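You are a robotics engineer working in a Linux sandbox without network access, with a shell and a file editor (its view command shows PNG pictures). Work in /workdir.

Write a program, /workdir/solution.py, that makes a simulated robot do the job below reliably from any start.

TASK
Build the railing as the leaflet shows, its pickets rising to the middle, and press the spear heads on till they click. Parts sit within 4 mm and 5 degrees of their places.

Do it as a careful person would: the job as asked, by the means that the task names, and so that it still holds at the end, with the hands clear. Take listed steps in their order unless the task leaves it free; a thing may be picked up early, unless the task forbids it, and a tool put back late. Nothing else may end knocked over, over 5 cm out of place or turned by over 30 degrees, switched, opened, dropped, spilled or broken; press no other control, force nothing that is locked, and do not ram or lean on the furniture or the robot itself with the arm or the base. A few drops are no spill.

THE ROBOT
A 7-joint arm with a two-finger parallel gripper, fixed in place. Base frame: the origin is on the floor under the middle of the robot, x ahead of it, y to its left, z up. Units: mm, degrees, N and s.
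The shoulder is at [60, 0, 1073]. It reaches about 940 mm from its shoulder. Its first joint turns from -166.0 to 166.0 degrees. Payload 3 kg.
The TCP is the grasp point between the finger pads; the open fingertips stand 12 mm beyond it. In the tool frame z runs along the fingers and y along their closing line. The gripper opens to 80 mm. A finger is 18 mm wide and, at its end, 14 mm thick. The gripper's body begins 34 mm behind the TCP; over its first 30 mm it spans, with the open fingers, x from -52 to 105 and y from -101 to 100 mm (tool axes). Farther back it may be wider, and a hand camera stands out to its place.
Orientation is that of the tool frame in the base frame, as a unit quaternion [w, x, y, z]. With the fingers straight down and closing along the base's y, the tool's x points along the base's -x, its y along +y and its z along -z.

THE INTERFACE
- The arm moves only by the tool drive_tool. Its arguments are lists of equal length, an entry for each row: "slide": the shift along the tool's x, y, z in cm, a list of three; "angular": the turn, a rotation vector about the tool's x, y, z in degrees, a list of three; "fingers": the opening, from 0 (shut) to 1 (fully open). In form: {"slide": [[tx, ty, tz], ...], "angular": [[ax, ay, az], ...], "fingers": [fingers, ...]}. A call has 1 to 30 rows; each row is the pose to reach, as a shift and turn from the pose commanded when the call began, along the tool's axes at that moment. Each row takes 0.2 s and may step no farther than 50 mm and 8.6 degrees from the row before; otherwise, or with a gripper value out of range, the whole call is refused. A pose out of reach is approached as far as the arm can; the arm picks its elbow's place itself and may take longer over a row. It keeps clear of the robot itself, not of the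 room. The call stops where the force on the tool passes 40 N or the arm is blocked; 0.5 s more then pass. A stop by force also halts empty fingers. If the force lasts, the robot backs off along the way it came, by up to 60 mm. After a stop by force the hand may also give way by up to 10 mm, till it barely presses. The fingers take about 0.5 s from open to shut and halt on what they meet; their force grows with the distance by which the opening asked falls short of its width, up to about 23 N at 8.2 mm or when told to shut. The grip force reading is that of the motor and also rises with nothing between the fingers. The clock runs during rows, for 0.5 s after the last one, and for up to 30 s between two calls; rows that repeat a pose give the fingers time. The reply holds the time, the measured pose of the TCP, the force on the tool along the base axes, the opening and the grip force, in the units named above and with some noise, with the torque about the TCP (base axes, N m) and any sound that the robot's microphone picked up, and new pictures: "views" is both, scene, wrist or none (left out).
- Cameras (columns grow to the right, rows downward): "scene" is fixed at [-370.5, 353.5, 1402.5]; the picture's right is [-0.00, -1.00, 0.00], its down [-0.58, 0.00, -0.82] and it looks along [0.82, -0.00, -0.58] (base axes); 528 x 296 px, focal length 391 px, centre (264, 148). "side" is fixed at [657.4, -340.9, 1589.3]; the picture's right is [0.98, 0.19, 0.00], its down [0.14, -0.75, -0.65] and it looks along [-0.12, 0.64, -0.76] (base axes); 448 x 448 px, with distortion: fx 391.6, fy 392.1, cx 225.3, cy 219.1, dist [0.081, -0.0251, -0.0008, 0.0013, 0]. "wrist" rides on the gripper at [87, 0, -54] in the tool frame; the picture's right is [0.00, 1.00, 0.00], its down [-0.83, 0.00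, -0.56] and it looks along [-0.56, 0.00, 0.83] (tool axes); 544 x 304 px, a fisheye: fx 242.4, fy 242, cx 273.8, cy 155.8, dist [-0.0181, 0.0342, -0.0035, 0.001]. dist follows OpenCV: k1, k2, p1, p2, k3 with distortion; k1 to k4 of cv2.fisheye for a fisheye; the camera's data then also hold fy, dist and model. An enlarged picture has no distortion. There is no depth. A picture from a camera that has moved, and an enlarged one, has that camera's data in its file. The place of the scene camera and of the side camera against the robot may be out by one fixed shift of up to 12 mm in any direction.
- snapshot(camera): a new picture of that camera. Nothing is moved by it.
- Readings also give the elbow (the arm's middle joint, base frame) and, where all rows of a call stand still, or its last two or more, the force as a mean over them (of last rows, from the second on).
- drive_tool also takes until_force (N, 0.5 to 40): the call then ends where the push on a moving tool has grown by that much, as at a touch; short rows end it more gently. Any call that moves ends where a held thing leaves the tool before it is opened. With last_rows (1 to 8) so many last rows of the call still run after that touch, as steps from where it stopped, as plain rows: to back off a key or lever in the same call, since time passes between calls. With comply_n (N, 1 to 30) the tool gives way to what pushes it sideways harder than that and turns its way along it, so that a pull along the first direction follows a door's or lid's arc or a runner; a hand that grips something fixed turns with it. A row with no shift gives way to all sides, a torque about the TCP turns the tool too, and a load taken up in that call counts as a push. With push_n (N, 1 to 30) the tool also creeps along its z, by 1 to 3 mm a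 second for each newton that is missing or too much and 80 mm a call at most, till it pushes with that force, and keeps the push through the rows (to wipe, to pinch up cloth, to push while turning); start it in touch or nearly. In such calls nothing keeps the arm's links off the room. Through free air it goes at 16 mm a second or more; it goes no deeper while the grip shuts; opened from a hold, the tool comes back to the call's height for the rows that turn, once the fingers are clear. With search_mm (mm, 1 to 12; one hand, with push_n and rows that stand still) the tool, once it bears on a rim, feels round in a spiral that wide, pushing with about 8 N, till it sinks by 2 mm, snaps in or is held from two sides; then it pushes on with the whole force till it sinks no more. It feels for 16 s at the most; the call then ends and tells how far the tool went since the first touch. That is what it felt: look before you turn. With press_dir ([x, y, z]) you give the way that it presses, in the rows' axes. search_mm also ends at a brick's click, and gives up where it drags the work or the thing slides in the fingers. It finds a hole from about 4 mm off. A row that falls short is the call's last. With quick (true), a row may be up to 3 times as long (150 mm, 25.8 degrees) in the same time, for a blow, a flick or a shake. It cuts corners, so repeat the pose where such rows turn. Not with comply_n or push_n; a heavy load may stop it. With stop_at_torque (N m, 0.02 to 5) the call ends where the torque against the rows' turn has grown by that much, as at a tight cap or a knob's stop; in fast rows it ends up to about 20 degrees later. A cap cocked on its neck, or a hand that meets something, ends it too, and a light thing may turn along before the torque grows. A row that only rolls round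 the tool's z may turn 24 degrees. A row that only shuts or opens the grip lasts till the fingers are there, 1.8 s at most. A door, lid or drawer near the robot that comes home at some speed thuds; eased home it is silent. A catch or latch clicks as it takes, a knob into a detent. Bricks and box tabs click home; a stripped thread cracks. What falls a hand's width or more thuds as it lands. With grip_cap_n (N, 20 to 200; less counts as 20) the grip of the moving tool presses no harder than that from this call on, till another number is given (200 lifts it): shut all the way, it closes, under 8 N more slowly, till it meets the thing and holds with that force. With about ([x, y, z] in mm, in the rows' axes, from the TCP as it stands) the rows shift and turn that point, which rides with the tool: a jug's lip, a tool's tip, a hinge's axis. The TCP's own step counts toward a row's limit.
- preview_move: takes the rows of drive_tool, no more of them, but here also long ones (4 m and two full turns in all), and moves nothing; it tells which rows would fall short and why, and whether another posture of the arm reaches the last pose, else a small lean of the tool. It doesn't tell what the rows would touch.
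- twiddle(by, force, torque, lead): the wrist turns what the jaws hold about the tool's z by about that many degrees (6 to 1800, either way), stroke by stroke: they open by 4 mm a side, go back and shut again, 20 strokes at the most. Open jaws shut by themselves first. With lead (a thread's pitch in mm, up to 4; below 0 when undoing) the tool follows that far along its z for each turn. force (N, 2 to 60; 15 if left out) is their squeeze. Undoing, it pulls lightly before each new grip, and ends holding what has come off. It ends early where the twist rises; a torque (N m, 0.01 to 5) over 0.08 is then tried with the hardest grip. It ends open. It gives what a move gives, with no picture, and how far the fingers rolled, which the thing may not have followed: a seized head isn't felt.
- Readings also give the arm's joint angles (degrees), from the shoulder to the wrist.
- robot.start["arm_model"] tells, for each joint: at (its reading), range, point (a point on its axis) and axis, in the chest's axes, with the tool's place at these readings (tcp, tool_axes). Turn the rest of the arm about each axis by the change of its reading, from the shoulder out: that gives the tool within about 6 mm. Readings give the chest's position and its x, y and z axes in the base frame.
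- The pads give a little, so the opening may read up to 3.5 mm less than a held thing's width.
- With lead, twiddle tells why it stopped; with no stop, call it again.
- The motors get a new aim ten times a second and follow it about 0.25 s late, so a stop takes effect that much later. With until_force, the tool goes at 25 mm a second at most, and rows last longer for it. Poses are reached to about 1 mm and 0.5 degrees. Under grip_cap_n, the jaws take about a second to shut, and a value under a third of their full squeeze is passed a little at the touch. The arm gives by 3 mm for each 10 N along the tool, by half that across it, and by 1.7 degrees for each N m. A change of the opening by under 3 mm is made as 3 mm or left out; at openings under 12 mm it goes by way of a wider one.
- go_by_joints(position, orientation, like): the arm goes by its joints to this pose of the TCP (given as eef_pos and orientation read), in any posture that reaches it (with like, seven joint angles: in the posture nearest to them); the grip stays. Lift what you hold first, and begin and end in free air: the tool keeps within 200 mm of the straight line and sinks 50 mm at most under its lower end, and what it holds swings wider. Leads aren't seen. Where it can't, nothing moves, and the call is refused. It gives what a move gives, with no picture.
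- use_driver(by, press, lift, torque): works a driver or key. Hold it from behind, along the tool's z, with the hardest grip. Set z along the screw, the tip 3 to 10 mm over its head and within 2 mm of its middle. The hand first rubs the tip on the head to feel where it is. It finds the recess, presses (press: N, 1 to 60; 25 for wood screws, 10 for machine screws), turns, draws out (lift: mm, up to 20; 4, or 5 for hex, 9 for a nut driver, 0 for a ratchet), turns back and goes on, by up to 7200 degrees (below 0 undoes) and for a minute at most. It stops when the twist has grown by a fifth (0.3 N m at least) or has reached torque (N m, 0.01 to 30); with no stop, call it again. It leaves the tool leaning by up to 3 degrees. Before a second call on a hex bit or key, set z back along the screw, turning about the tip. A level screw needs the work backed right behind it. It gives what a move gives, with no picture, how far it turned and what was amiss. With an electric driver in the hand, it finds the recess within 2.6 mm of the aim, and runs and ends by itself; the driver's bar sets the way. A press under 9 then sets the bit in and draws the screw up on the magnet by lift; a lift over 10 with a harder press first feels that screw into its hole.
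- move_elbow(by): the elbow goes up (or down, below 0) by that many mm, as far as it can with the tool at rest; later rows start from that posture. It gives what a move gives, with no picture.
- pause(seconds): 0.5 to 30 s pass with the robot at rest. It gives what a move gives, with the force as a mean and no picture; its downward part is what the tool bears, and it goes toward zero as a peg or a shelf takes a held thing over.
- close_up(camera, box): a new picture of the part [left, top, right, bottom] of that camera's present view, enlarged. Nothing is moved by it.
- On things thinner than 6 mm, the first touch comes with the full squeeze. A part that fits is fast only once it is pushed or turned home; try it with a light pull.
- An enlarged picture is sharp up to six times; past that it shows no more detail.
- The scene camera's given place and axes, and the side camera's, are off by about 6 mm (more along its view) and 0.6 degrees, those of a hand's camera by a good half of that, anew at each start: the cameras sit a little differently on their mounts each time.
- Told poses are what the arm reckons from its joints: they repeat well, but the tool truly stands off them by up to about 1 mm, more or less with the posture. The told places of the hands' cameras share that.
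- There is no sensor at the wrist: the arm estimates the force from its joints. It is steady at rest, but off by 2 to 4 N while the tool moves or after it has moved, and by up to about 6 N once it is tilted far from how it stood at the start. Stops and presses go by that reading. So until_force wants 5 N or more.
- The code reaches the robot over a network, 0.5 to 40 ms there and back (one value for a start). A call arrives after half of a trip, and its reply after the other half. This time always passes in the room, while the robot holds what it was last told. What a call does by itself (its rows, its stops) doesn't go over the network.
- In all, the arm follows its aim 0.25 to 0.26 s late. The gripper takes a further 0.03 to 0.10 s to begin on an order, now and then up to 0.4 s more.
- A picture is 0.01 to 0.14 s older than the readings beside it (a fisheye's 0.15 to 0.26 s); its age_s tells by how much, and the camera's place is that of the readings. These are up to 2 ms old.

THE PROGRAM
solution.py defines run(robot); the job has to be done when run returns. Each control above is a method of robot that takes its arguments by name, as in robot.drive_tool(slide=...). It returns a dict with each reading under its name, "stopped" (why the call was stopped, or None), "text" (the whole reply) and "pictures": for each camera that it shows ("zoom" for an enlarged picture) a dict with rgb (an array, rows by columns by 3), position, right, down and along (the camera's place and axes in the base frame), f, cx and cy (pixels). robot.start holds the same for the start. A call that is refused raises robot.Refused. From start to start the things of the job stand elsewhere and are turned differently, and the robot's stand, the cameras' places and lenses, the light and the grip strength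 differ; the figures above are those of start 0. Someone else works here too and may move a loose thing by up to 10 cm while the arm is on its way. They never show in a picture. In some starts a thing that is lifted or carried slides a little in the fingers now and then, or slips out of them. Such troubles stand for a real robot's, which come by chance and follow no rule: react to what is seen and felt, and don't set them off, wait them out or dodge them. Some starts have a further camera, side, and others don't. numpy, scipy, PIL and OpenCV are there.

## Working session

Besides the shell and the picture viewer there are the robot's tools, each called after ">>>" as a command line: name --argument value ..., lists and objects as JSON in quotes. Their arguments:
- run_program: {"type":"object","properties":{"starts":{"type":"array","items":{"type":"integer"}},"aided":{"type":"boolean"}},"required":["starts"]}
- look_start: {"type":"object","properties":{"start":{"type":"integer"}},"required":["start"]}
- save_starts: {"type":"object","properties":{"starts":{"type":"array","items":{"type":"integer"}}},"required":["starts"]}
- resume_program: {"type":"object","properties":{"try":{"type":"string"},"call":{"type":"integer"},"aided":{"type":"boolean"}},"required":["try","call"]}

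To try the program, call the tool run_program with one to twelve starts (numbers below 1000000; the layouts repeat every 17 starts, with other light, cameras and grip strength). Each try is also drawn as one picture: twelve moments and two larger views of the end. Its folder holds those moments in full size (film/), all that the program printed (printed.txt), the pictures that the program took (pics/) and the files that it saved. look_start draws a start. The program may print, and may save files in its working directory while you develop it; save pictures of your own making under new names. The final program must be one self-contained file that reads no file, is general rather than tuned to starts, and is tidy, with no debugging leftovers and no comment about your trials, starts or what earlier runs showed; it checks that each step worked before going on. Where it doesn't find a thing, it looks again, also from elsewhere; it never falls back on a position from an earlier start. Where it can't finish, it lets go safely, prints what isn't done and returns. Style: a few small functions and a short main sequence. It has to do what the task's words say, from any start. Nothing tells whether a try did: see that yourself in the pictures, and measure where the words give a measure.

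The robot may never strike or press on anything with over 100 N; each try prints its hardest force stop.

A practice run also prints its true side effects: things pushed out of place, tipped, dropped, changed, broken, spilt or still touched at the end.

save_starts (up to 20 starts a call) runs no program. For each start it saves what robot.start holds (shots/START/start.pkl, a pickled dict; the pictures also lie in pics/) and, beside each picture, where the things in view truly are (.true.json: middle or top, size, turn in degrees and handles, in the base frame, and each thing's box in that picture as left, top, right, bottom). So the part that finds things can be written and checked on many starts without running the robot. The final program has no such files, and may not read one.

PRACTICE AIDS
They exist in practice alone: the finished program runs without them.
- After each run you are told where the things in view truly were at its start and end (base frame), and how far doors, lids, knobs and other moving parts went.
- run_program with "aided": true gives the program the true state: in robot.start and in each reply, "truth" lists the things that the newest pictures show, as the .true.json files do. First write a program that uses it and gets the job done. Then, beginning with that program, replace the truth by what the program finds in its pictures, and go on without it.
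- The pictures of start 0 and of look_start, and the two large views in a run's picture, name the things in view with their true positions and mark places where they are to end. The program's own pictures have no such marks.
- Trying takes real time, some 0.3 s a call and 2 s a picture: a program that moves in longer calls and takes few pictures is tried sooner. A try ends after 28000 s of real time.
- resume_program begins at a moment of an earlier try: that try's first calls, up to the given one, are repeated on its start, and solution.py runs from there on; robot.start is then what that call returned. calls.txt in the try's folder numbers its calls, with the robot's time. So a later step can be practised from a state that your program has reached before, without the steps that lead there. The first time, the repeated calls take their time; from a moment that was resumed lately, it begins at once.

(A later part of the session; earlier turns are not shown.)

```bash
cd /workdir; grep -v "^   " runs/014_start51/log.txt | cut -c1-170; echo; tail -n 14 runs/014_start59/log.txt | cut -c1-220; tail -n 4 runs/014_start59/calls.txt | cut -c1-400
```

```text
rail [np.float32(0.25225383)]
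rail [np.float32(0.7832618)]
find leaflet 1 [0.3  0.52 0.13]
find picket stand 1 [0.88]
slots [0.69 0.68 0.58 0.63 0.55] [[ 0.02  0.36  0.1 ]
 [ 0.25  0.06 -0.14]
 [ 0.19 -0.06 -0.3 ]
 [ 0.03  0.36  0.24]
 [ 0.01  0.04  0.42]]
find channel rail 1 [0.63]
find flat rail 1 [0.88]
find ring 4 [0.78 0.85 0.81 0.81]
find ring stand 1 [0.18 0.58 0.73]
find trestle 1 [0.65]
find collar 3 [0.74 0.79 0.75]
find spear head 5 [0.68 0.49 0.69 0.41 0.46 0.68 0.74 0.44 0.73 0.36]
things {} z 738.55 cpu 66.57
transfer short picket grip 0 0.12 0.07 tops 75 71 goal [-128.    0.   12.]
  locate short picket 0.96 [ 0.87 -0.41  0.02  0.    0.   -0.24] TRUE [ 0.5  2.5 -1.3] tilt 0
  held short picket 0.92 [-0.01  0.03  0.94  0.   -0.16  0.  ] TRUE [ 0.7  1.6 -0.4] tilt 0
  base 0.75 [-0.03 -0.01  0.07 -0.    0.   -0.03]
  held short picket 0.92 [-0.43  0.02  0.21 -0.01  0.04 -0.  ] TRUE [0.7 0.8 0.2] tilt 0
  base 0.77 [-0.38 -0.2   0.14  0.    0.   -0.01]
  lower short picket low 0.0 rise 26
  base 0.96 [ 0.04  0.05 -0.05  0.   -0.    0.01]
  sits short picket 0.97 [ 0.36  0.88  0.69  0.44 -0.01 -0.09] TRUE [ 0.4  1.1 -0.6] tilt 0
transfer medium picket grip 0 0.08 0.1 tops 75 71 goal [-64.   0.  12.]
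  locate medium picket 0.99 [ 0.65 -0.25  0.03 -0.    0.   -0.03] TRUE [ 0.1  2.4 -1.4] tilt 0
  held medium picket 0.91 [ 0.65  0.02  0.72  0.02  0.03 -0.  ] TRUE [ 0.2  1.4 -0.1] tilt 0
  base 0.84 [ 0.54 -0.09  0.42  0.   -0.    0.04]
  held medium picket 0.91 [-0.67 -0.01  0.33  0.04  0.13  0.  ] TRUE [ 0.7  0.8 -0.2] tilt 0
  base 0.93 [ 0.34  0.21 -0.08 -0.    0.    0.01]
  lower medium picket low 0.0 rise 26
  base 0.96 [-0.16 -0.08 -0.09  0.    0.   -0.02]
  sits medium picket 0.99 [-0.95 -0.07  0.59 -0.01  0.29  0.18] TRUE [ 0.6  1.6 -0.4] tilt 0
transfer short picket grip 3 0.25 0.2 tops 75 71 goal [128.   0.  12.]
  locate short picket 0.93 [ 1.26 -0.06 -0.01  0.   -0.    0.89] TRUE [ 0.1  2.5 -1.4] tilt 0
  held short picket 0.96 [-1.04  0.07  0.89 -0.09 -0.64  0.04] TRUE [ 0.1  1.5 -0.1] tilt 0
  base 0.8 [ 0.05  0.03  0.04  0.    0.   -0.03]
  held short picket 0.95 [-0.67 -0.01  0.32 -0.02  0.2   0.01] TRUE [ 0.2  1.4 -0.2] tilt 0
  base 0.84 [-0.2  -0.12  0.07  0.   -0.    0.03]
  lower short picket low 0.0 rise 26
  base 0.97 [-0.02 -0.06  0.16 -0.   -0.   -0.01]
  sits short picket 0.94 [-0.89  0.08  0.6  -0.06  0.5   0.12] TRUE [ 1.2  1.6 -0.2] tilt 0
transfer long picket grip 0 0.06 0.11 tops 75 71 goal [ 0.  0. 12.]
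  locate long picket 0.95 [-0.02  1.58  0.    0.   -0.07  0.13] TRUE [-0.7  0.6 -1.3] tilt 0
  held long picket 0.92 [-0.62  0.02  0.84  0.    0.11  0.  ] TRUE [ 0.9  1.4 -0.7] tilt 0
  base 0.8 [ 0.24  0.09 -0.19  0.    0.    0.02]
  held long picket 0.93 [ 1.26 -0.   -0.6  -0.02 -0.24  0.  ] TRUE [-0.1  1.9 -1.2] tilt 0
  base 0.9 [-0.1  -0.03 -0.21  0.    0.    0.01]
  lower long picket low 0.0 rise 26
  base 0.97 [-0.28  0.01  0.14  0.   -0.   -0.03]
  sits long picket 0.98 [-0.96 -0.34  0.51 -0.    0.31 -0.11] TRUE [ 0.9  1.  -0.5] tilt 0
transfer medium picket grip 0 0.04 0.14 tops 75 71 goal [64.  0. 12.]
  locate medium picket 0.97 [ 0.93 -0.11  0.03 -0.02  0.    0.18] TRUE [-0.2  2.2 -1.3] tilt 0
  held medium picket 0.95 [-1.35  0.04  0.83 -0.04 -0.53  0.  ] TRUE [ 0.   2.1 -1.1] tilt 0
  base 0.82 [ 0.35  0.15 -0.11  0.    0.    0.04]
  held medium picket 0.92 [-0.63  0.    0.17 -0.01 -0.49  0.  ] TRUE [ 0.6  0.8 -0.3] tilt 0
  base 0.91 [ 0.05 -0.16 -0.02 -0.    0.    0.01]
  lower medium picket low 0.0 rise 26
  base 0.97 [-0.39  0.2   0.06 -0.   -0.   -0.05]
  sits medium picket 0.95 [-1.04  0.39  0.64 -0.01  0.41  0.06] TRUE [ 1.2  0.7 -0.5] tilt 0
  base 0.91 [ 0.17 -0.87  0.13  0.   -0.   -0.05]
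  sits medium picket 0.76 [-0.3  -0.07  0.3  -0.13  0.29  0.67] TRUE [ 0.5  2.3 -0.7] tilt 0
  sits short picket 0.9 [-0.72 -0.01  0.25 -0.06  0.49  0.8 ] TRUE [ 0.8  1.8 -0.7] tilt 0
  sits short picket 0.81 [-0.29  0.11  0.18 -0.03  0.25  0.12] TRUE [ 1.5  2.4 -0.8] tilt 0
  sits medium picket 0.74 [-0.45  0.27  0.35 -0.12  0.38 -0.01] TRUE [ 1.2  1.8 -0.6] tilt 0
  sits long picket 0.67 [-0.25 -0.49  0.44 -0.04  0.18 -0.32] TRUE [ 0.9  2.  -0.5] tilt 0
transfer collar grip 27 0.18 1.25 tops 65 189.0 goal [-128.    0.   63.]
  locate collar 0.8 [ 0.32  0.37  0.14 -0.01  0.02  4.25] TRUE [-0.5  1.4 -1.1] tilt 0
transfer collar grip 27 0.18 1.25 tops 65 189.0 goal [-128.    0.   63.]
  locate collar 0.83 [-0.1   0.01  0.09 -0.01  0.01 -3.75] TRUE [-0.4  1.4 -1. ] tilt 0
  held collar 0.78 [-0.2   0.01  0.54 -0.02 -0.13  0.01] TRUE [ 1.   1.5 -0.3] tilt 0
  base 0.91 [-0.32  1.11  0.06  0.   -0.    0.05]
  held collar 0.78 [-0.   -0.03 -0.   -0.01  0.03  0.01] TRUE [ 0.7  1.3 -1.1] tilt 0
  base 0.9 [-0.02 -0.32  0.05  0.    0.   -0.02]
  lower collar low 62.55 rise 144.0
  base 0.83 [-0.09  0.1   0.34 -0.    0.   -0.03]
  sits collar 0.81 [ 0.22 -0.39  0.79  0.   -0.06  0.03] TRUE [0.4 1.1 0.3] tilt 0
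transfer collar grip 21 0.4 1.13 tops 65 189.0 goal [128.   0.  63.]
  locate collar 0.83 [-0.02 -0.    0.06 -0.   -0.   -0.06] TRUE [ 0.1  1.2 -1.1] tilt 0
  held collar 0.91 [-0.9   0.04  0.18  0.   -1.2   0.  ] TRUE [ 0.3  0.5 -0.6] tilt 0
  base 0.83 [ 0.85  0.67 -0.04 -0.   -0.    0.26]
  held collar 0.92 [ 0.    0.01 -0.   -0.   -0.02 -0.  ] TRUE [ 0.4  0.6 -0.9] tilt 1
  base 0.34 [ 0.69 -0.56 -0.11 -0.   -0.    0.2 ]
  lower collar low 25.04 rise 144.0
  base 0.28 [-0.36  1.08 -0.05 -0.    0.    0.07]
  sits collar 0.74 [ 0.25  1.77  0.62 -0.19  0.24 -0.04] TRUE [-0.3  1.3  0.2] tilt 0
transfer collar grip 25 0.36 1.94 tops 65 229.0 goal [ 0.  0. 63.]
  locate collar 0.85 [-0.16 -0.17  0.14  0.01 -0.02  6.63] TRUE [ 1.2  1.5 -1.1] tilt 0
transfer collar grip 25 0.35 1.94 tops 65 229.0 goal [ 0.  0. 63.]
  locate collar 0.85 [ 0.16 -0.17  0.12  0.01 -0.02 -0.01] TRUE [ 1.   1.6 -1. ] tilt 0
  held collar 0.73 [ 0.69 -0.09  0.73  0.07  0.02  0.  ] TRUE [ 1.   1.5 -0.9] tilt 1
  base 0.37 [-0.84 -0.15  0.08 -0.   -0.    0.15]
  held collar 0.71 [ 0.13  0.02 -0.06  0.04 -0.02  0.  ] TRUE [ 0.8  2.1 -1.3] tilt 0
  base 0.28 [-0.68 -0.22  0.02 -0.   -0.    0.14]
  lower collar low 103.02 rise 184.0
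  base 0.32 [-0.87 -0.18  0.02 -0.   -0.    0.1 ]
  sits collar 0.88 [-0.91 -0.53  0.88 -0.81  0.61  0.02] TRUE [0.4 0.6 0.4] tilt 0
  base 0.29 [-0.26  0.42 -0.08  0.    0.    0.08]
  sits collar 0.74 [ 0.23 -0.75 -0.24  0.32 -0.48 -0.05] TRUE [-0.3  1.5 -0.7] tilt 0
  sits collar 0.8 [ 0.   -2.04 -0.21  0.39 -0.5  -0.25] TRUE [ 0.   1.7 -0.6] tilt 0
  sits collar 0.66 [ 0.22  0.98  0.05 -0.01 -0.63 -0.09] TRUE [ 0.2  1.8 -0.4] tilt 0
transfer channel rail grip 0 0.38 1.68 tops 65 179.0 goal [ 0.  0. 88.]
  locate channel rail 0.69 [-2.07 -0.57  0.06 -0.    0.01  0.06] TRUE [ 1.4  0.1 -1.5] tilt 0
  held channel rail 0.65 [-1.43  0.11  1.17 -0.01 -0.26 -0.04] TRUE [ 0.3  1.7 -0.2] tilt 1
  base 0.88 [-0.18  0.21 -0.02  0.    0.    0.06]
  held channel rail 0.65 [-0.09 -0.03  0.01 -0.   -0.09 -0.01] TRUE [ 0.4  1.5 -0.9] tilt 1
  base 0.1 [ 0.09  0.14  0.01 -0.   -0.    0.04]
  lower channel rail low 94.86 rise 134.0
  base 0.14 [ 0.14  0.35 -0.01 -0.    0.    0.07]
  sits channel rail 0.31 [-0.28 -0.44  0.02 -0.16  0.06  0.92] TRUE [0.9 0.7 0.3] tilt 0
  base 0.16 [-0.53  0.86  0.01 -0.   -0.    0.08]
  sits channel rail 0.27 [-0.09  0.17 -0.18  0.22 -0.07  0.28] TRUE [0.2 0.3 0.1] tilt 0
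  base 0.16 [-0.41  0.16 -0.03 -0.   -0.   -0.03]
  sits channel rail 0.3 [-0.37  0.4  -0.25  0.17  0.11  0.45] TRUE [0.3 0.  0. ] tilt 0
  base 0.23 [ 0.07  0.29  0.03 -0.   -0.    0.14]
  sits channel rail 0.35 [ 0.68 -0.34 -0.33  0.04 -0.19  0.91] TRUE [ 0.   1.2 -0.1] tilt 0
TROUBLE a channel rail does not sit in its place
  base 0.19 [-0.15  0.46  0.05 -0.    0.   -0.09]
find bottom rail 1 [0.76]
slots [0.02 0.02 0.01 0.01 0.02] []
find channel rail 0 [0.24 0.28 0.32 0.3 ]
things {'channel rail': -1} z 739.41 cpu 185.41
TROUBLE no channel rail is in sight and within reach
  base 0.79 [ 0.12 -0.17 -0.46  0.    0.    0.01]
slots [0.02 0.01 0.01 0.01 0.01] []
find channel rail 0 [0.25 0.27 0.27 0.26]
things {'channel rail': -1} z 738.79 cpu 218.09
TROUBLE no channel rail is in sight and within reach
  base 0.79 [-0.03  0.05 -0.07  0.    0.   -0.  ]
slots [0.01 0.01 0.01 0.01 0.02] []
find channel rail 0 [0.26 0.24 0.3 ]
things {'channel rail': -1} z 738.72 cpu 255.21
TROUBLE no channel rail is in sight and within reach
end 607.1 255.48

   mv 101 164.0 [343.8 539.6 996.9] err [-0.31 -0.51 -0.12 -0.38  0.26  0.31] F [0.5, -2.1, -0.3] gap 80.1 0.1 q [ 57  14   3 113  11  51 -77]  mean force: [0.44, -1.81, -0.27]
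   pic 22 f 705.0
  base 0.97 [-0.43 -0.16  0.05  0.    0.   -0.05]
  sits medium picket 0.98 [-0.93 -0.01  0.71 -0.02  0.41  0.1 ] TRUE [ 0.6 -0.8 -0.1] tilt 0
transfer long picket grip 7 1.07 0.89 tops 75 71 goal [ 0.  0. 12.]
   mv 104 169.3 [ 199.9  867.7 1014.9] err [ 0.34 -0.17 -0.02 -0.21 -0.08 -0.14] F [2.2, -1.2, 1.5] gap 80.1 0.0 q [  90   57  -11   52  -24   43 -126] 
   pic 23 f 1097.5
  locate long picket 0.9 [ 0.44  0.63  0.01 -0.    0.    0.16] TRUE [ 0.1 -1.3 -0.8] tilt 0
   mv 107 172.0 [ 199.2  867.1 1014.6] err [-0.55  0.57  0.06  0.24  0.14  0.02] F [2.7, -0.5, 0.6] gap 21.3 0.1 q [  90   56  -11   53  -24   42 -125]  mean force: [2.63, -0.45, 0.87]
   mv 108 175.5 [198.9 867.7 939.4] err [-0.56 -0.07  0.4   0.24  0.14  0.02] F [1.2, -0.4, 0.4] gap 21.3 0.1 q [  90   61  -12   54  -26   36 -121] 
   mv 109 176.9 [198.9 867.7 939.4] err [-0.56 -0.07  0.4   0.24  0.14  0.02] F [1.2, -0.2, 0.4] gap 9.9 40.2 q [  90   61  -12   54  -26   36 -121]  mean force: [1.18, -0.32, 0.56]
   mv 110 178.6 [198.2 867.9 979.4] err [-0.83 -0.7   0.18  0.24  0.14  0.02] F [0.9, -1.4, -1.3] gap 9.9 39.9 q [  89   58  -11   54  -26   40 -123] 
   mv 111 179.8 [ 198.6  868.1 1014.4] err [-0.46 -0.56  0.4   0.24  0.14  0.02] F [2.0, -0.9, -2.5] gap 9.9 40.1 q [  89   56  -10   52  -25   43 -125] 
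   mv 112 181.1 [ 198.4  869.5 1074.8] err [-0.13 -0.17  0.68 -0.08 -0.04  0.01] F [1.9, -0.8, -1.8] gap 9.9 40.0 q [  88   56   -8   45  -24   50 -129] 
109 176.9 s drive_tool
110 178.6 s drive_tool
111 179.8 s drive_tool
112 181.1 s go_by_joints
```

```bash
cd /workdir; ls; wc -l src/*.py; cat tools/build.sh; cat src/00_head.py src/05_dev.py src/10_shape.py
```

```text
exp
pics
runs
shots
solution.py
src
start0
tmp
tools
   67 src/00_head.py
   34 src/05_dev.py
   81 src/10_shape.py
   65 src/20_parts.py
   78 src/25_hand.py
  243 src/30_vision.py
  184 src/35_table.py
   81 src/40_chain.py
  177 src/45_plan.py
   84 src/50_arm.py
   17 src/55_survey.py
  370 src/60_work.py
 1481 total
# build.sh [final]
cd /workdir
if [ "$1" = final ]; then cat src/*.py | grep -v '#DEV$' > solution.py; else cat src/*.py > solution.py; fi
python -c "import ast;ast.parse(open('/workdir/solution.py').read())"; python -m pyflakes solution.py 2>/dev/null; wc -l solution.py
"""Builds the border railing of the leaflet.

Every part is known by its shape. Its pose is measured by fitting that shape to the edges in the
wrist camera's pictures: before it is picked, while it is held over its place, and once it is left
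there. Grips are chosen from many by reach and by room for the arm. Units are mm, degrees and N.
"""
import itertools
from collections import namedtuple
from functools import cache, cached_property, lru_cache

import cv2
import numpy as np
from scipy.spatial import ConvexHull, KDTree
from scipy.spatial.transform import Rotation


# ---------------------------------------------------------------- poses

def pose(turn=np.eye(3), place=(0, 0, 0)):
    T = np.eye(4)
    T[:3, :3], T[:3, 3] = turn, place
    return T


def shift(x=0.0, y=0.0, z=0.0):
    return pose(place=(x, y, z))


def spin(axis, degrees):
    c, s = np.cos(np.radians(degrees)), np.sin(np.radians(degrees))
    i, j = {"x": (1, 2), "y": (2, 0), "z": (0, 1)}[axis]
    T = np.eye(4)
    T[i, i], T[i, j], T[j, i], T[j, j] = c, -s, s, c
    return T


def nudge(v):
    """The pose of a shift v[:3] and a rotation vector v[3:]."""
    return pose(cv2.Rodrigues(np.radians(np.asarray(v[3:], float)))[0], v[:3])


def apart(A, B):
    """The nudge that takes A to B, in A's axes."""
    D = inverse(A) @ B
    return np.r_[D[:3, 3], Rotation.from_matrix(D[:3, :3]).as_rotvec(degrees=True)]


def inverse(T):
    return pose(T[:3, :3].T, -T[:3, :3].T @ T[:3, 3])


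def carry(T, points):
    return np.asarray(points, float) @ T[:3, :3].T + T[:3, 3]


def heading(v):
    return np.degrees(np.arctan2(v[1], v[0]))


def wrap(angle, period=360):
    return (angle + period / 2) % period - period / 2


def length(v):
    return np.linalg.norm(v, axis=-1)


import pickle, time  #DEV
np.set_printoptions(precision=2, suppress=True, linewidth=200)  #DEV
PICS, LOGFILE, ARMS = [], [], []  #DEV
SKIP = ('clock', 'eef_pos', 'orientation', 'force', 'torque', 'finger_gap', 'finger_force', 'joint angles', 'elbow', 'chest position', 'chest axes', "joints allow a turn about the tool's z of")  #DEV
def log(*a):  #DEV
    if not LOGFILE: LOGFILE.append(open('log.txt', 'w'))  #DEV
    print(*[round(float(x), 2) if isinstance(x, (float, np.floating)) else x for x in a], file=LOGFILE[0], flush=True)  #DEV
def note_move(arm, T):  #DEV
    r = arm.reply  #DEV
    log('   mv', TRUTH.get('calls'), r['clock'], np.array(r['eef_pos']), 'err', apart(T, arm.measured), 'F', r['force'], 'gap', r['finger_gap'], r['finger_force'], 'q', arm.q.round().astype(int), r['stopped'] or '', *[l for l in r['text'].split('\n') if l.split(':')[0] not in SKIP])  #DEV
def note_view(arm, view, picture):  #DEV
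    view.number = len(PICS); PICS.append(0)  #DEV
    w = ARMS[0]; state = dict(things=[(t.kind.name, t.T, t is w.held, bool(t.place)) for t in w.things], hold=w.hold, truth=TRUTH.get('now'))  #DEV
    with open('pics.pkl', 'ab') as f: pickle.dump((dict(picture, state=state, rgb=cv2.imencode('.png', picture['rgb'])[1]), view.opening, arm.lens, arm.table_tint, arm.reply['clock']), f)  #DEV
    log('   pic', view.number, 'f', view.f)  #DEV
TRUTH = {}  #DEV
class Spy:  #DEV
    def __init__(self, robot): self.robot, self.calls = robot, 0  #DEV
    def __getattr__(self, name):  #DEV
        f = getattr(self.robot, name)  #DEV
        if name in ('start', 'Refused'): return f  #DEV
        def call(**k):  #DEV
            self.calls += 1; TRUTH['calls'] = self.calls; r = f(**k)  #DEV
            if r.get('truth'): TRUTH['now'] = r['truth']  #DEV
            return r  #DEV
        return call  #DEV
def truly(kind, T):  #DEV
    m = carry(T, kind.shape.middle); c = [t for t in TRUTH.get('now', []) if t['name'].endswith(kind.name)]  #DEV
    if not c: return ''  #DEV
    t = min(c, key=lambda t: length(m - t['centre']))  #DEV
    return f"TRUE {(m - t['centre']).round(1)} tilt {t['tilt']}" if length(m - t['centre']) < 120 else ''  #DEV
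def note_things(work):  #DEV
    log('things', {k.name: sum(t.kind is k for t in work.things) - n for k, n in STOCK.items() if sum(t.kind is k for t in work.things) != n}, 'z', work.table.centre[2], 'cpu', time.process_time())  #DEV
    with open('things.pkl', 'ab') as f: pickle.dump(([(t.kind.name, t.T) for t in work.things], work.table.T, work.table.half, work.table.centre), f)  #DEV
# ---------------------------------------------------------------- shapes

def box(x0, x1, y0, y1, z0, z1):
    return np.array(list(itertools.product((x0, x1), (y0, y1), (z0, z1))), float)


def square(width, z, x=0.0):
    return np.array([(x + i * width / 2, j * width / 2, z) for i, j in ((1, 1), (-1, 1), (-1, -1), (1, -1))])


def circle(width, z, x=0.0, y=0.0, corners=32):
    a = np.arange(corners) * 2 * np.pi / corners
    return np.c_[x + width / 2 * np.cos(a), y + width / 2 * np.sin(a), np.full(corners, z)]


def stack(section, *levels):
    return np.vstack([section(width, z) for width, z in levels])


class Shape:
    """A thing made of convex solids, with outlines (corners, facing along z) drawn on it.

    points lie on its edges, core inside it (outside a bore along z) and halo round it.
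    """

    def __init__(self, solids, outlines=(), step=2.0, bore=0.0):
        self.solids, self.corners, self.step, self.planes, edges = solids, np.vstack(solids), step, [], []
        for corners in solids:
            hull = ConvexHull(corners)
            self.planes.append(np.unique(hull.equations.round(4), axis=0))
            for i, (face, neighbours) in enumerate(zip(hull.simplices, hull.neighbors)):
                for k, j in enumerate(neighbours):
                    if j > i and hull.equations[i, :3] @ hull.equations[j, :3] < 0.9999:
                        edges.append((*corners[np.delete(face, k)], *hull.equations[[i, j], :3]))
        for corners, facing in outlines:
            edges += [(a, b, (0, 0, facing), (0, 0, 0)) for a, b in zip(corners, np.roll(corners, 1, 0))]
        rows, dense = [], []
        for a, b, one, other in edges:
            count = max(1, round(min(length(b - a) / step, 3 * np.sqrt(length(b - a) / step))))
            rows += [(a + (b - a) * (k + 0.5) / count, (b - a) / length(b - a), one, other) for k in range(count)]
            dense.append(np.linspace(a, b, 2 + int(length(b - a) / step)))
        self.points, self.ways, self.one, self.other = np.array(rows, float).transpose(1, 0, 2)
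        self.sharp = np.sum(self.one * self.other, 1) < 0.9
        self.low, self.high = self.corners.min(0), self.corners.max(0)
        self.middle = (self.low + self.high) / 2
        cloud = np.random.default_rng(0).uniform(self.low - 8 * step, self.high + 8 * step, (20000, 3))
        depth = np.maximum(self.gap(cloud), bore / 2 - length(cloud[:, :2]))
        self.core, self.halo = cloud[depth < -0.4 * step], cloud[(depth > 3 * step) & (depth < 7 * step)]
        self.skin = np.vstack([thinned(np.vstack([self.corners, *dense]), 2 * step),
                               thinned(cloud[(depth < 0) & (depth > -2 * step)], 4 * step)])

    def hides(self, eye, points):
        """Which of the points lie behind this thing, seen from the eye."""
        hidden = np.zeros(len(points), bool)
        for planes in self.planes:
            out = planes[:, :3] @ eye + planes[:, 3] + 0.15
            rate = (points - eye) @ planes[:, :3].T
            cross = -out / np.where(abs(rate) < 1e-9, 1e-9, rate)
            enter = np.where(rate < 0, cross, 0).max(1)
            hidden |= np.maximum(enter, 0) < np.where(rate >= 0, cross, 1).min(1).clip(max=1)
        return hidden

    def lift_over(self, points, up, margins):
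        """How far this thing must go along up to be clear of the points by their margins, and to stay so."""
        lift = 0.0
        for planes in self.planes:
            rate = planes[:, :3] @ up + 1e-9
            cross = (points @ planes[:, :3].T + planes[:, 3] - margins[:, None]) / rate
            leave, enter = cross[:, rate < 0].min(1), cross[:, rate > 0].max(1)
            lift = leave[leave > enter].max(initial=lift)
        return lift

    def gap(self, points):
        """How far each point lies outside this thing, at the least."""
        return np.min([(points @ planes[:, :3].T + planes[:, 3]).max(-1) for planes in self.planes], 0)


def thinned(points, cell):
    return points[np.unique(np.floor(points / cell), axis=0, return_index=True)[1]]
```

```bash
cd /workdir; cat src/20_parts.py src/25_hand.py src/30_vision.py
```

```text
# ---------------------------------------------------------------- the parts

PITCH, SEAT, BEAM = 64, 12, 38        # bottom rail: holes apart, their floor, its top
HOLES = [PITCH * k for k in range(-2, 3)]
SLOTS = [42 * k for k in range(-2, 3)]        # of the picket stand
UPRIGHT, LYING, FLIPPED = np.eye(4), spin("y", 90), spin("x", 180)
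QUARTERS = [spin("z", a) for a in (0, 90, 180, 270)]


class Kind:
    """A sort of thing: how it looks, how it can rest on the table and which turns leave it the same."""

    def __init__(self, name, shape, colour, rests, turns=QUARTERS[::2], halts=slice(None)):
        self.name, self.shape, self.colour, self.turns = name, shape, colour, np.array(turns)
        self.rests, self.halts = rests, rests[halts]


def picket(name, size):
    shape = Shape([stack(square, (10, 0), (10, size - 7), (4, size))])
    return Kind(name, shape, "iron", [shift(z=5), shift(z=5) @ LYING], QUARTERS, slice(1, 2))


def holes(width, z, facing=1):
    return [(square(width, z, x), facing) for x in HOLES]


def flange(side):
    return np.vstack([box(-150, 150, 7.2 * side, 12 * side, 4.7, 8.2),
                      box(-148.5, 148.5, 8.7 * side, 10.5 * side, 9.7, 9.7)])


BASE = Kind("bottom rail", Shape(
    [box(-160, 160, -13, 13, 6, BEAM), box(120, 160, -70, 70, 0, 6), box(-160, -120, -70, 70, 0, 6)],
    holes(14.3, BEAM) + [(circle(9, 6, x, y, 12), 1) for x in (-140, 140) for y in (-52, 52)]), "red", [UPRIGHT])
PICKETS = SHORT, MEDIUM, LONG = picket("short picket", 170), picket("medium picket", 190), picket("long picket", 210)
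COLLAR = Kind("collar", Shape(
    [stack(circle, (24.2, 25 * s), (24.2, 20 * s), (19.5, 14 * s)) for s in (1, -1)]
    + [stack(circle, (19.5, -14), (27.5, -8), (30, -3.5), (30, 3.5), (27.5, 8), (19.5, 14))],
    [(square(13.2, 25 * s), s) for s in (1, -1)], 1.5),
    "brass", [shift(z=25), shift(z=15) @ LYING], [q @ f for f in (UPRIGHT, FLIPPED) for q in QUARTERS], slice(1))
CHANNEL = Kind("channel rail", Shape(
    [box(-150, 150, -12, 12, 0, 4.7), flange(1), flange(-1)], holes(14.2, 4.7) + holes(12, 0, -1)),
    "red", [shift(z=14), UPRIGHT], halts=slice(1, 2))
RING = Kind("ring", Shape(
    [stack(circle, (51, -5.9), (51, 5.9))], [(circle(45, 5.9 * s), s) for s in (1, -1)], 1.5, bore=45),
    "iron", [shift(z=33.5) @ spin("x", 90), shift(z=25.5) @ spin("x", 90), shift(z=6)],
    [spin("z", a) @ f for f in (UPRIGHT, FLIPPED) for a in range(0, 360, 5)], slice(1, 3))
FLAT = Kind("flat rail", Shape([box(-150, 150, -12, 12, -2.5, 2.5)], holes(13.7, 2.5) + holes(13.7, -2.5, -1)),
            "iron", [shift(z=16.5), shift(z=2.5)], [q @ f for f in (UPRIGHT, FLIPPED) for q in QUARTERS[::2]], slice(1, 2))
SPEAR = Kind("spear head", Shape(
    [stack(square, (16.7, 0), (16.7, 20)), stack(square, (17.1, 20), (17.1, 23), (8, 26)),
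     stack(square, (8, 26), (18, 34), (2.4, 58))], [(square(13, 0), -1)], 1.0),
    "brass", [shift(z=8.4) @ spin("y", 89), UPRIGHT], QUARTERS)

LEAFLET = Kind("leaflet", Shape([np.array([(x, y, z) for x in (-210, 210) for y, z in ((0, 0), (126, 269), (190, 0))])],
                                step=6.0), "paper", [UPRIGHT], [UPRIGHT])
STAND = Kind("picket stand", Shape([box(-105, 105, -40, 40, 0, 35)], step=3.0), "wood", [UPRIGHT])
CRADLES = Kind("ring stand", Shape(
    [box(-72, 72, -45, 45, 0, 8)] + [box(x - 23, x + 23, y + 6.7 * s, y + 10.7 * s, 8, 14)
                                     for x in (-42, 42) for y in (-28, 28) for s in (1, -1)]), "wood", [UPRIGHT])
TRESTLE = Kind("trestle", Shape([box(x - 7.5, x + 7.5, -47, 47, 0, 14) for x in (-90, 90)] + [box(-90, 90, -8, 8, 0, 10)]),
               "wood", [UPRIGHT])
POINTED = (LEAFLET, SPEAR, *PICKETS)        # these look different from their two ends


# ---------------------------------------------------------------- the hand and its grips

LENS = shift(87, 0, -54) @ spin("y", -34.26) @ spin("z", 90)        # the wrist camera in the tool's axes
PALM = Shape([np.vstack([box(-20, 20, -101, 100, -34, -34), box(-32, 32, -104, 102, -126, -85)])], step=6.0)
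FITTINGS = Shape([box(-52, -25, -21, 21, -88, -44), carry(LENS, box(-14, 14, -14, 14, -30, 0)),
                  np.vstack([box(20, 30, -9, 9, -112, -94), box(86, 104, -9, 9, -84, -68)])], step=6.0)
PAD = np.array([[(8.9, 2, 9.3), (8.9, 9.45, 9.3)], [(8.9, 9.45, 9.3), (8.9, 9.45, -6.3)],      # edges of a black pad
                [(8.9, 7.95, -6.3), (-8.7, 8.25, -5.8)], [(-8.7, 2, -5.8), (-8.7, 8.25, -5.8)]])


@cache
def fingers(opening):
    half = opening / 2
    return Shape([np.vstack([box(-9, 9, s * half, s * (half + 14), -6, 12),
                             box(-10.5, 10.5, s * (half + 3), s * (half + 26), -40, -30)]) for s in (1, -1)], step=6.0)


def pad_edges(opening):
    """Points on the edges of both pads, and the edges' directions there."""
    ends = np.vstack([(PAD + (0, opening / 2, 0)) * (1, side, 1) for side in (1, -1)])
    spans = ends[:, 1] - ends[:, 0]
    points = ends[:, 0] + np.linspace(0.15, 0.85, 10)[:, None, None] * spans
    return points.reshape(-1, 3), np.tile(spans / length(spans)[:, None], (10, 1))


def hand_pose(place, bearing, tilt=0.0, roll=0.0):
    """The tool pointing down, then tilted towards the bearing; that lowers its camera unless roll is 180."""
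    return shift(*place) @ spin("z", bearing) @ spin("y", 180 - tilt) @ spin("z", roll)


class Grip:
    """A way to hold a thing: the tool's pose in the thing's axes, the width held, and a cost for being less sure."""

    def __init__(self, hold, width, cost=0.0):
        self.hold, self.width, self.cost, self.opening = hold, width, cost, round(width) + 11


def grips_at(frame, width, tilts, cost=0.0, yaws=(0,), floor=np.inf):
    """Grips at a frame's origin, from above in its axes, drawn back so that the fingertips clear a floor that far below."""
    grips = []
    for tilt, yaw in itertools.product(tilts, yaws):
        slant = np.radians(abs(tilt))
        back = max(0, 12 * np.cos(slant) + 9 * np.sin(slant) + 1.6 - floor)
        grips.append(Grip(frame @ hand_pose((0, 0, back), yaw, tilt), width, cost + abs(tilt) / 200))
    return grips


def picket_grips(kind):
    top, middle = shift(z=kind.shape.high[2] - 15), shift(z=kind.shape.middle[2] + 10) @ LYING
    return (grips_at(top, 10, (0, 10, -10, 20, -20, 30, -30)) + grips_at(top, 10, (-40, 40, 50), 0.6)
            + grips_at(middle, 10, (-28, -15, 0, 15), 1.5, BOTH_WAYS, floor=5))


def rail_grips(on_trestle, on_table):
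    """on_trestle and on_table tell how far below the rail's origin the fingertips may reach there."""
    return (grips_at(UPRIGHT, 24, (0, 8, -8), floor=on_trestle)
            + grips_at(UPRIGHT, 24, (20, -20, -35), 0.5, floor=on_trestle)
            + [grip for x in (-20, 20) for grip in grips_at(shift(x), 24, (0, 20, -20, -35), 1.5, floor=on_trestle)]
            + grips_at(UPRIGHT, 24, (0, -20), 1.0, floor=on_table))


BOTH_WAYS, EDGEWISE = (0, 180), spin("x", -90)
GRIPS = {kind: picket_grips(kind) for kind in PICKETS}
GRIPS[COLLAR] = (grips_at(shift(z=1), 30, (-20, -35, -45, -53), 0.0, range(0, 90, 15))
                 + grips_at(shift(z=26), 24, (0, 20, -20, -35), 0.1, range(0, 90, 15))
                 + [grip for yaw in range(0, 90, 15) for grip in grips_at(spin("z", yaw) @ shift(3, 0, 28), 24, (-45,), 0.6)])
GRIPS[CHANNEL], GRIPS[FLAT] = rail_grips(2.6, 0), rail_grips(6, 2.5)
GRIPS[RING] = (grips_at(EDGEWISE @ shift(z=28), 11.8, (0,))                                     # by its faces
               + grips_at(EDGEWISE, 51, (0, -15, -30, -45), 0.5, (90, 270))                     # across it
               + grips_at(UPRIGHT, 51, (0, -20, -45), 0.5, floor=6)
               + grips_at(shift(y=24), 3, (0, -20), 1.0, BOTH_WAYS, floor=6))                   # by its wall
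GRIPS[SPEAR] = (grips_at(shift(z=11) @ LYING, 16.7, (-45, -40, -30, -20, -10, 0, 10), 0.0, BOTH_WAYS, floor=8.4)
                + grips_at(shift(z=29) @ LYING, 17.5, (-45, -30, 30), 0.6, BOTH_WAYS, floor=8.4)
                + grips_at(shift(z=29), 17.5, (0, 10, -10, 20, -20, 30, -30), 0.3)
                + grips_at(shift(z=36), 17.5, (-25, -30, -35), 0.8)
                + grips_at(shift(z=29) @ EDGEWISE, 58, (0, -15, -30, -45), 0.8, BOTH_WAYS, floor=8.4))    # by its ends


# ---------------------------------------------------------------- fitting shapes to pictures

# log(R/G), log(B/G) and log(G) against the table top's own, and how widely each scatters
COLOURS = {"table": ((0.0, 0.0, -0.1), (0.045, 0.045, 0.4)), "red": ((0.66, -0.29, -0.55), (0.11, 0.07, 0.45)),
           "brass": ((0.22, -0.58, 0.15), (0.045, 0.11, 0.5)), "wood": ((0.32, -0.41, 0.0), (0.045, 0.06, 0.35)),
           "iron": ((0.15, -0.14, -0.65), (0.06, 0.07, 0.4)), "paper": ((0.15, -0.2, 0.75), (0.07, 0.09, 0.25))}


def tints(rgb):
    r, g, b = np.log(cv2.GaussianBlur(rgb.astype(np.float32), (0, 0), 1.0) + 4).transpose(2, 0, 1)
    return np.dstack([r - g, b - g, g])


class View:
    """An undistorted picture from the wrist camera, with the tool's pose and opening at the time."""

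    def __init__(self, picture, opening, lens=LENS, table_tint=None):
        axes = Rotation.from_matrix(np.array([picture[k] for k in ("right", "down", "along")]).T)
        self.tool = pose(axes.as_matrix(), picture["position"]) @ inverse(LENS)
        self.eye, self.opening, self.table_tint = self.tool @ lens, opening, table_tint
        self.f, self.centre = picture["f"], np.array([picture["cx"], picture["cy"]]) - 0.5
        self.rgb, self.hand = picture["rgb"], [(fingers(round(opening)), self.tool), (PALM, self.tool)]
        self.size = np.array(self.rgb.shape[1::-1])
        self.lab = cv2.cvtColor(self.rgb.astype(np.float32) / 255, cv2.COLOR_RGB2Lab) * np.float32([1, 1.5, 1.5])

    @cached_property
    def colours(self):
        """For each colour, how likely each pixel is to be of it."""
        tint = tints(self.rgb) - self.table_tint
        odds = {name: np.exp(-0.5 * np.sum(((tint - mean) / spread) ** 2, 2)) for name, (mean, spread) in COLOURS.items()}
        total = sum(odds.values()) + 0.003
        return {name: np.float32(odd / total) for name, odd in odds.items()}

    @cached_property
    def detail(self):
        """The fine pattern of light and dark, outside the hand."""
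        light = self.lab[..., 0]
        return np.tanh((cv2.GaussianBlur(light, (0, 0), 1.5) - cv2.GaussianBlur(light, (0, 0), 5)) / 1.5) * self.outside([])

    def project(self, points):
        """Pixels of points given in the camera's axes."""
        return points[..., :2] / np.maximum(points[..., 2:], 1) * self.f + self.centre

    def pixels(self, T, points):
        return self.project(carry(inverse(self.eye) @ T, points))

    def holds(self, pixels, margin=4):
        return np.all((pixels > margin) & (pixels < self.size - margin), -1)

    def sample(self, image, pixels):
        column, row = np.moveaxis(np.clip(pixels.round(), 0, self.size - 1).astype(int), -1, 0)
        return image[row, column]

    def open_to(self, T, points, others):
        """Which of the points are in the picture and behind nothing."""
        shown = self.holds(self.pixels(T, points))
        shown[shown] = unhidden(self.eye[:3, 3], carry(T, points[shown]), [*others, *self.hand])
        return shown

    def edges_of(self, shape, T, others=()):
        """The points on the shape's edges that this view shows, and the edges' directions there."""
        ray = carry(inverse(T), self.eye[:3, 3]) - shape.points
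        ray /= length(ray)[:, None]
        one, other = np.sum(ray * shape.one, 1), np.sum(ray * shape.other, 1)
        shown = np.where(shape.sharp, np.maximum(one, other) > 0.02, one * other < 0)
        shown &= (abs(np.sum(ray * shape.ways, 1)) < 0.97) & self.holds(self.pixels(T, shape.points))
        shown &= shown.cumsum() % (1 + shown.sum() // 400) == 0
        shown[shown] = self.open_to(T, shape.points[shown], [(shape, T), *others])
        return shape.points[shown], shape.ways[shown]

    def lines(self, C, points, ways):
        """Pixels and unit normals of edge points; C takes the points to the camera's axes."""
        pixels = self.project(carry(C, points))
        along = self.project(carry(C, points + 0.1 * ways)) - pixels
        return pixels, along[:, ::-1] * (1, -1) / length(along)[:, None]

    def nearest_edge(self, pixels, normals, reach):
        """How far along each normal the likeliest edge lies, and how clear it is (0 to 1)."""
        step = max(0.5, reach / 6)
        across = np.arange(-16, 17) * step
        along = np.array([-2, 0, 2])[:, None, None] * (normals[:, ::-1] * (1, -1))[:, None, None]
        grid = np.float32(pixels[:, None, None] + across[:, None] * normals[:, None, None] + along)
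        grid = grid.reshape(len(pixels), -1, 2)
        colours = cv2.remap(self.lab, grid, None, cv2.INTER_LINEAR, borderMode=cv2.BORDER_REPLICATE)
        colours = sum(np.split(colours, 3, axis=1)) / 3
        colours = cv2.GaussianBlur(colours, (7, 1), max(0.8, 0.9 / step))
        strength = length(np.gradient(colours, axis=1)) / min(step, 1)
        clear = strength / (strength + 1.0)
        peak = (strength >= np.roll(strength, 1, 1)) & (strength > np.roll(strength, -1, 1))
        best = (peak * clear ** 2 * np.exp(-0.5 * (across / reach) ** 2))[:, 1:-1].argmax(1) + 1
        a, b, c = (strength[np.arange(len(best)), best + k] for k in (-1, 0, 1))
        offset = across[best] + step * np.clip(0.5 * (a - c) / np.minimum(a - 2 * b + c, -1e-6), -1, 1)
        return offset, b ** 2 / (b ** 2 + 0.8 ** 2)

    @cached_property
    def grain(self):
        """Per pixel, the cosine and sine of twice the direction across the edge there."""
        gy, gx = np.gradient(cv2.GaussianBlur(self.lab, (0, 0), 1.2), axis=(0, 1))
        xx, yy, xy = (gx * gx).sum(2), (gy * gy).sum(2), (gx * gy).sum(2)
        return cv2.GaussianBlur(np.dstack([xx - yy, 2 * xy]) / (xx + yy + 0.7)[..., None], (0, 0), 2.0)

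    def match(self, T, points, ways, shifts):
        """For each shift of T, how many of the points lie on an edge that runs their way."""
        C = inverse(self.eye) @ T
        nx, ny = self.lines(C, points, ways)[1].T
        pixels = self.project(carry(C, points) + (shifts @ self.eye[:3, :3])[:, None])
        return np.sum(self.sample(self.grain, pixels) * np.c_[nx * nx - ny * ny, 2 * nx * ny], (1, 2))

    def outside(self, things):
        """A mask of the pixels that show none of the things, nor the hand."""
        mask = np.ones(self.rgb.shape[:2], np.float32)
        for shape, T in [*things, *self.hand]:
            for solid in shape.solids:
                corners = carry(inverse(self.eye) @ T, solid)
                if corners[:, 2].min() > 10:
                    cv2.fillConvexPoly(mask, cv2.convexHull(self.project(corners).round().astype(np.int32)), 0)
        return cv2.erode(mask, np.ones((5, 5)))

    def weighted(self, colour, mask):
        return np.dstack([self.colours[colour] * mask, mask])

    def flattened(self, image, origin, cell, size):
        """The image as it lies on a level square of cells, the first of them at origin."""
        C = inverse(self.eye) @ shift(*origin)
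        lens = np.array([[self.f, 0, self.centre[0]], [0, self.f, self.centre[1]], [0, 0, 1]])
        warp = lens @ (C[:3, [0, 1, 3]] * (cell, cell, 1))
        return cv2.warpPerspective(image, warp, (size, size), flags=cv2.INTER_LINEAR | cv2.WARP_INVERSE_MAP)


def unhidden(eye, points, things):
    """Which of the points can be seen from the eye past the things (shape, pose)."""
    shown = np.ones(len(points), bool)
    for shape, T in things:
        origin, ends = carry(inverse(T), eye), carry(inverse(T), points)
        near = shown & np.all((np.minimum(ends, origin) < shape.high) & (np.maximum(ends, origin) > shape.low), 1)
        if near.any():
            shown[near] = ~shape.hides(origin, ends[near])
    return shown


def settle(pairs, cameras, spread, reaches):
    """Finds the numbers x that lay edge points on the pictures' edges.

    pairs holds (view, points, ways); cameras(x) gives, for each pair, the pose of its points in the
    camera; spread is how far each number is likely to be from 0. Returns x and the share of the
    points that then lie on an edge.
    """
    x, spread = np.zeros(len(spread)), np.asarray(spread, float)
    for reach in reaches:
        here = cameras(x)
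        moved = [cameras(x + 0.01 * e) for e in np.eye(len(x))]
        slopes, misses, clears, reach_px = [], [], [], []
        for i, (view, points, ways) in enumerate(pairs):
            pixels, normals = view.lines(here[i], points, ways)
            reach_px.append(np.full(len(points), max(1.0, reach * view.f / carry(here[i], points)[:, 2].mean())))
            miss, clear = view.nearest_edge(pixels, normals, reach_px[-1][0])
            slopes.append(np.array([np.sum((view.project(carry(m[i], points)) - pixels) * normals, 1) / 0.01
                                    for m in moved]).T)
            misses.append(miss)
            clears.append(clear)
        slope, miss, clear, reach_px = map(np.concatenate, (slopes, misses, clears, reach_px))
        change = np.zeros(len(x))
        for _ in range(5):
            rest = (miss - slope @ change) / reach_px
            weight = clear / (1 + 2 * rest ** 2) ** 2 / (2 * reach_px) ** 2
            change = np.linalg.solve(slope.T @ (slope * weight[:, None]) + np.diag(spread ** -2),
                                     slope.T @ (weight * miss) - x / spread ** 2)
        x += change
    return x, np.mean(clear * (abs(rest) < 1))


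def shown_edges(views, shape, T, others):
    pairs = [(view, *view.edges_of(shape, T, others)) for view in views]
    return [pair for pair in pairs if len(pair[1]) > 8]


def fit(views, kind, T, frame, spread, others, reach=1.5):
    """The pose near T whose edges fit the views, and how well they and its colour do (0 to 1).

    spread is how far T may be off, as a nudge in the axes of frame.
    """
    support, own = 0.0, inverse(frame) @ T
    for reaches in (np.geomspace(reach, 1, 2 + int(reach)), (0.7, 0.5, 0.4, 0.4)):
        pairs = shown_edges(views, kind.shape, frame @ own, others)
        if not pairs:
            return T, 0.0
        eyes = [inverse(view.eye) @ frame for view, _, _ in pairs]
        x, support = settle(pairs, lambda x: eyes @ (nudge(x) @ own), spread, reaches)
        own = nudge(x) @ own
    T, core = frame @ own, kind.shape.core[:200]
    colour = np.concatenate([view.sample(view.colours[kind.colour], view.pixels(T, core[view.open_to(T, core, others)]))
                             for view in views])
    return T, support * min(1.0, (colour.sum() + 1) / (len(colour) + 3) / 0.5)


def search(views, kind, T, frame, span, others):
    """Like fit, for a thing that may be off by as much as span."""
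    radius = length(carry(inverse(frame) @ T, kind.shape.corners)).max()
    strides = max(2.0, kind.shape.step) * np.repeat([1, np.degrees(1.5 / radius)], 3)
    steps = [np.arange(-n, n + 1) * stride for n, stride in zip(span // strides, strides)]
    shifts = np.array(list(itertools.product(*steps[:3]))) @ frame[:3, :3].T
    found = []
    for turn in itertools.product(*steps[3:]):
        U = frame @ nudge((0, 0, 0, *turn)) @ inverse(frame) @ T
        pairs = shown_edges(views, kind.shape, U, others)
        score = sum((view.match(U, points, ways, shifts) for view, points, ways in pairs), np.zeros(len(shifts)))
        found.append((score.max() / (20 + sum(len(pair[1]) for pair in pairs)), shift(*shifts[score.argmax()]) @ U))
    starts = [T] + [U for _, U in sorted(found, key=lambda entry: -entry[0])[:2]]
    return max((fit(views, kind, U, frame, np.minimum(span, 3), others) for U in starts), key=lambda entry: entry[1])


def level(T, kind):
    """The level frame at the middle of a thing, headed as its x axis is."""
    return shift(*carry(T, kind.shape.middle)) @ spin("z", heading(T[:3, 0]))


def colour_map(views, pictures, origin, cell, size):
    """The views' common word on a level square; pictures hold (value x weight, weight) for each."""
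    total = sum(view.flattened(picture, origin, cell, size) for view, picture in zip(views, pictures))
    return total[..., 0] / (total[..., 1] + 0.3)


def spot(views, masks, kind, rest, centre, radius):
    """Scores and poses in which a thing resting so, within radius of centre, would fill a patch of its colour."""
    shape, cell = kind.shape, 2 * max(kind.shape.step, 2)
    rest = shift(*-carry(rest, shape.middle)[:2]) @ rest
    core, halo = (carry(rest, points[points[:, 1] < 50] if kind is LEAFLET else points) for points in (shape.core, shape.halo))
    core, halo = (points[abs(points[:, 2] - 26) < 25][:100] for points in (core, halo))
    probes, weights = np.vstack([core, halo]), [1 / len(core)] * len(core) + [-0.8 / len(halo)] * len(halo)
    size, pad = int(2 * radius / cell), int(length(probes[:, :2]).max() / cell) + 2
    corner = centre - (radius, radius, 0)
    pictures = [view.weighted(kind.colour, mask) for view, mask in zip(views, masks)]
    layers = {k: colour_map(views, pictures, corner + np.array([-pad, -pad, k]) * cell, cell, size + 2 * pad)
              for k in set(np.round(probes[:, 2] / cell))}
    best, yaws = np.zeros((size, size), np.float32), np.zeros((size, size))
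    for yaw in np.arange(0, 360 if kind in POINTED else 180, np.degrees(1.5 / pad)):
        score = np.zeros_like(best)
        for (i, j, k), weight in zip(np.round(carry(spin("z", yaw), probes) / cell).astype(int), weights):
            score = cv2.scaleAdd(layers[k][pad + j:pad + j + size, pad + i:pad + i + size], weight, score)
        yaws[score > best] = yaw
        best = np.maximum(best, score)
    peaks = np.argwhere((best > 0.2) & (best == cv2.dilate(best, np.ones((7, 7)))))
    return [(best[j, i], shift(*(corner + (i * cell, j * cell, 0))) @ spin("z", yaws[j, i]) @ rest) for j, i in peaks]
```

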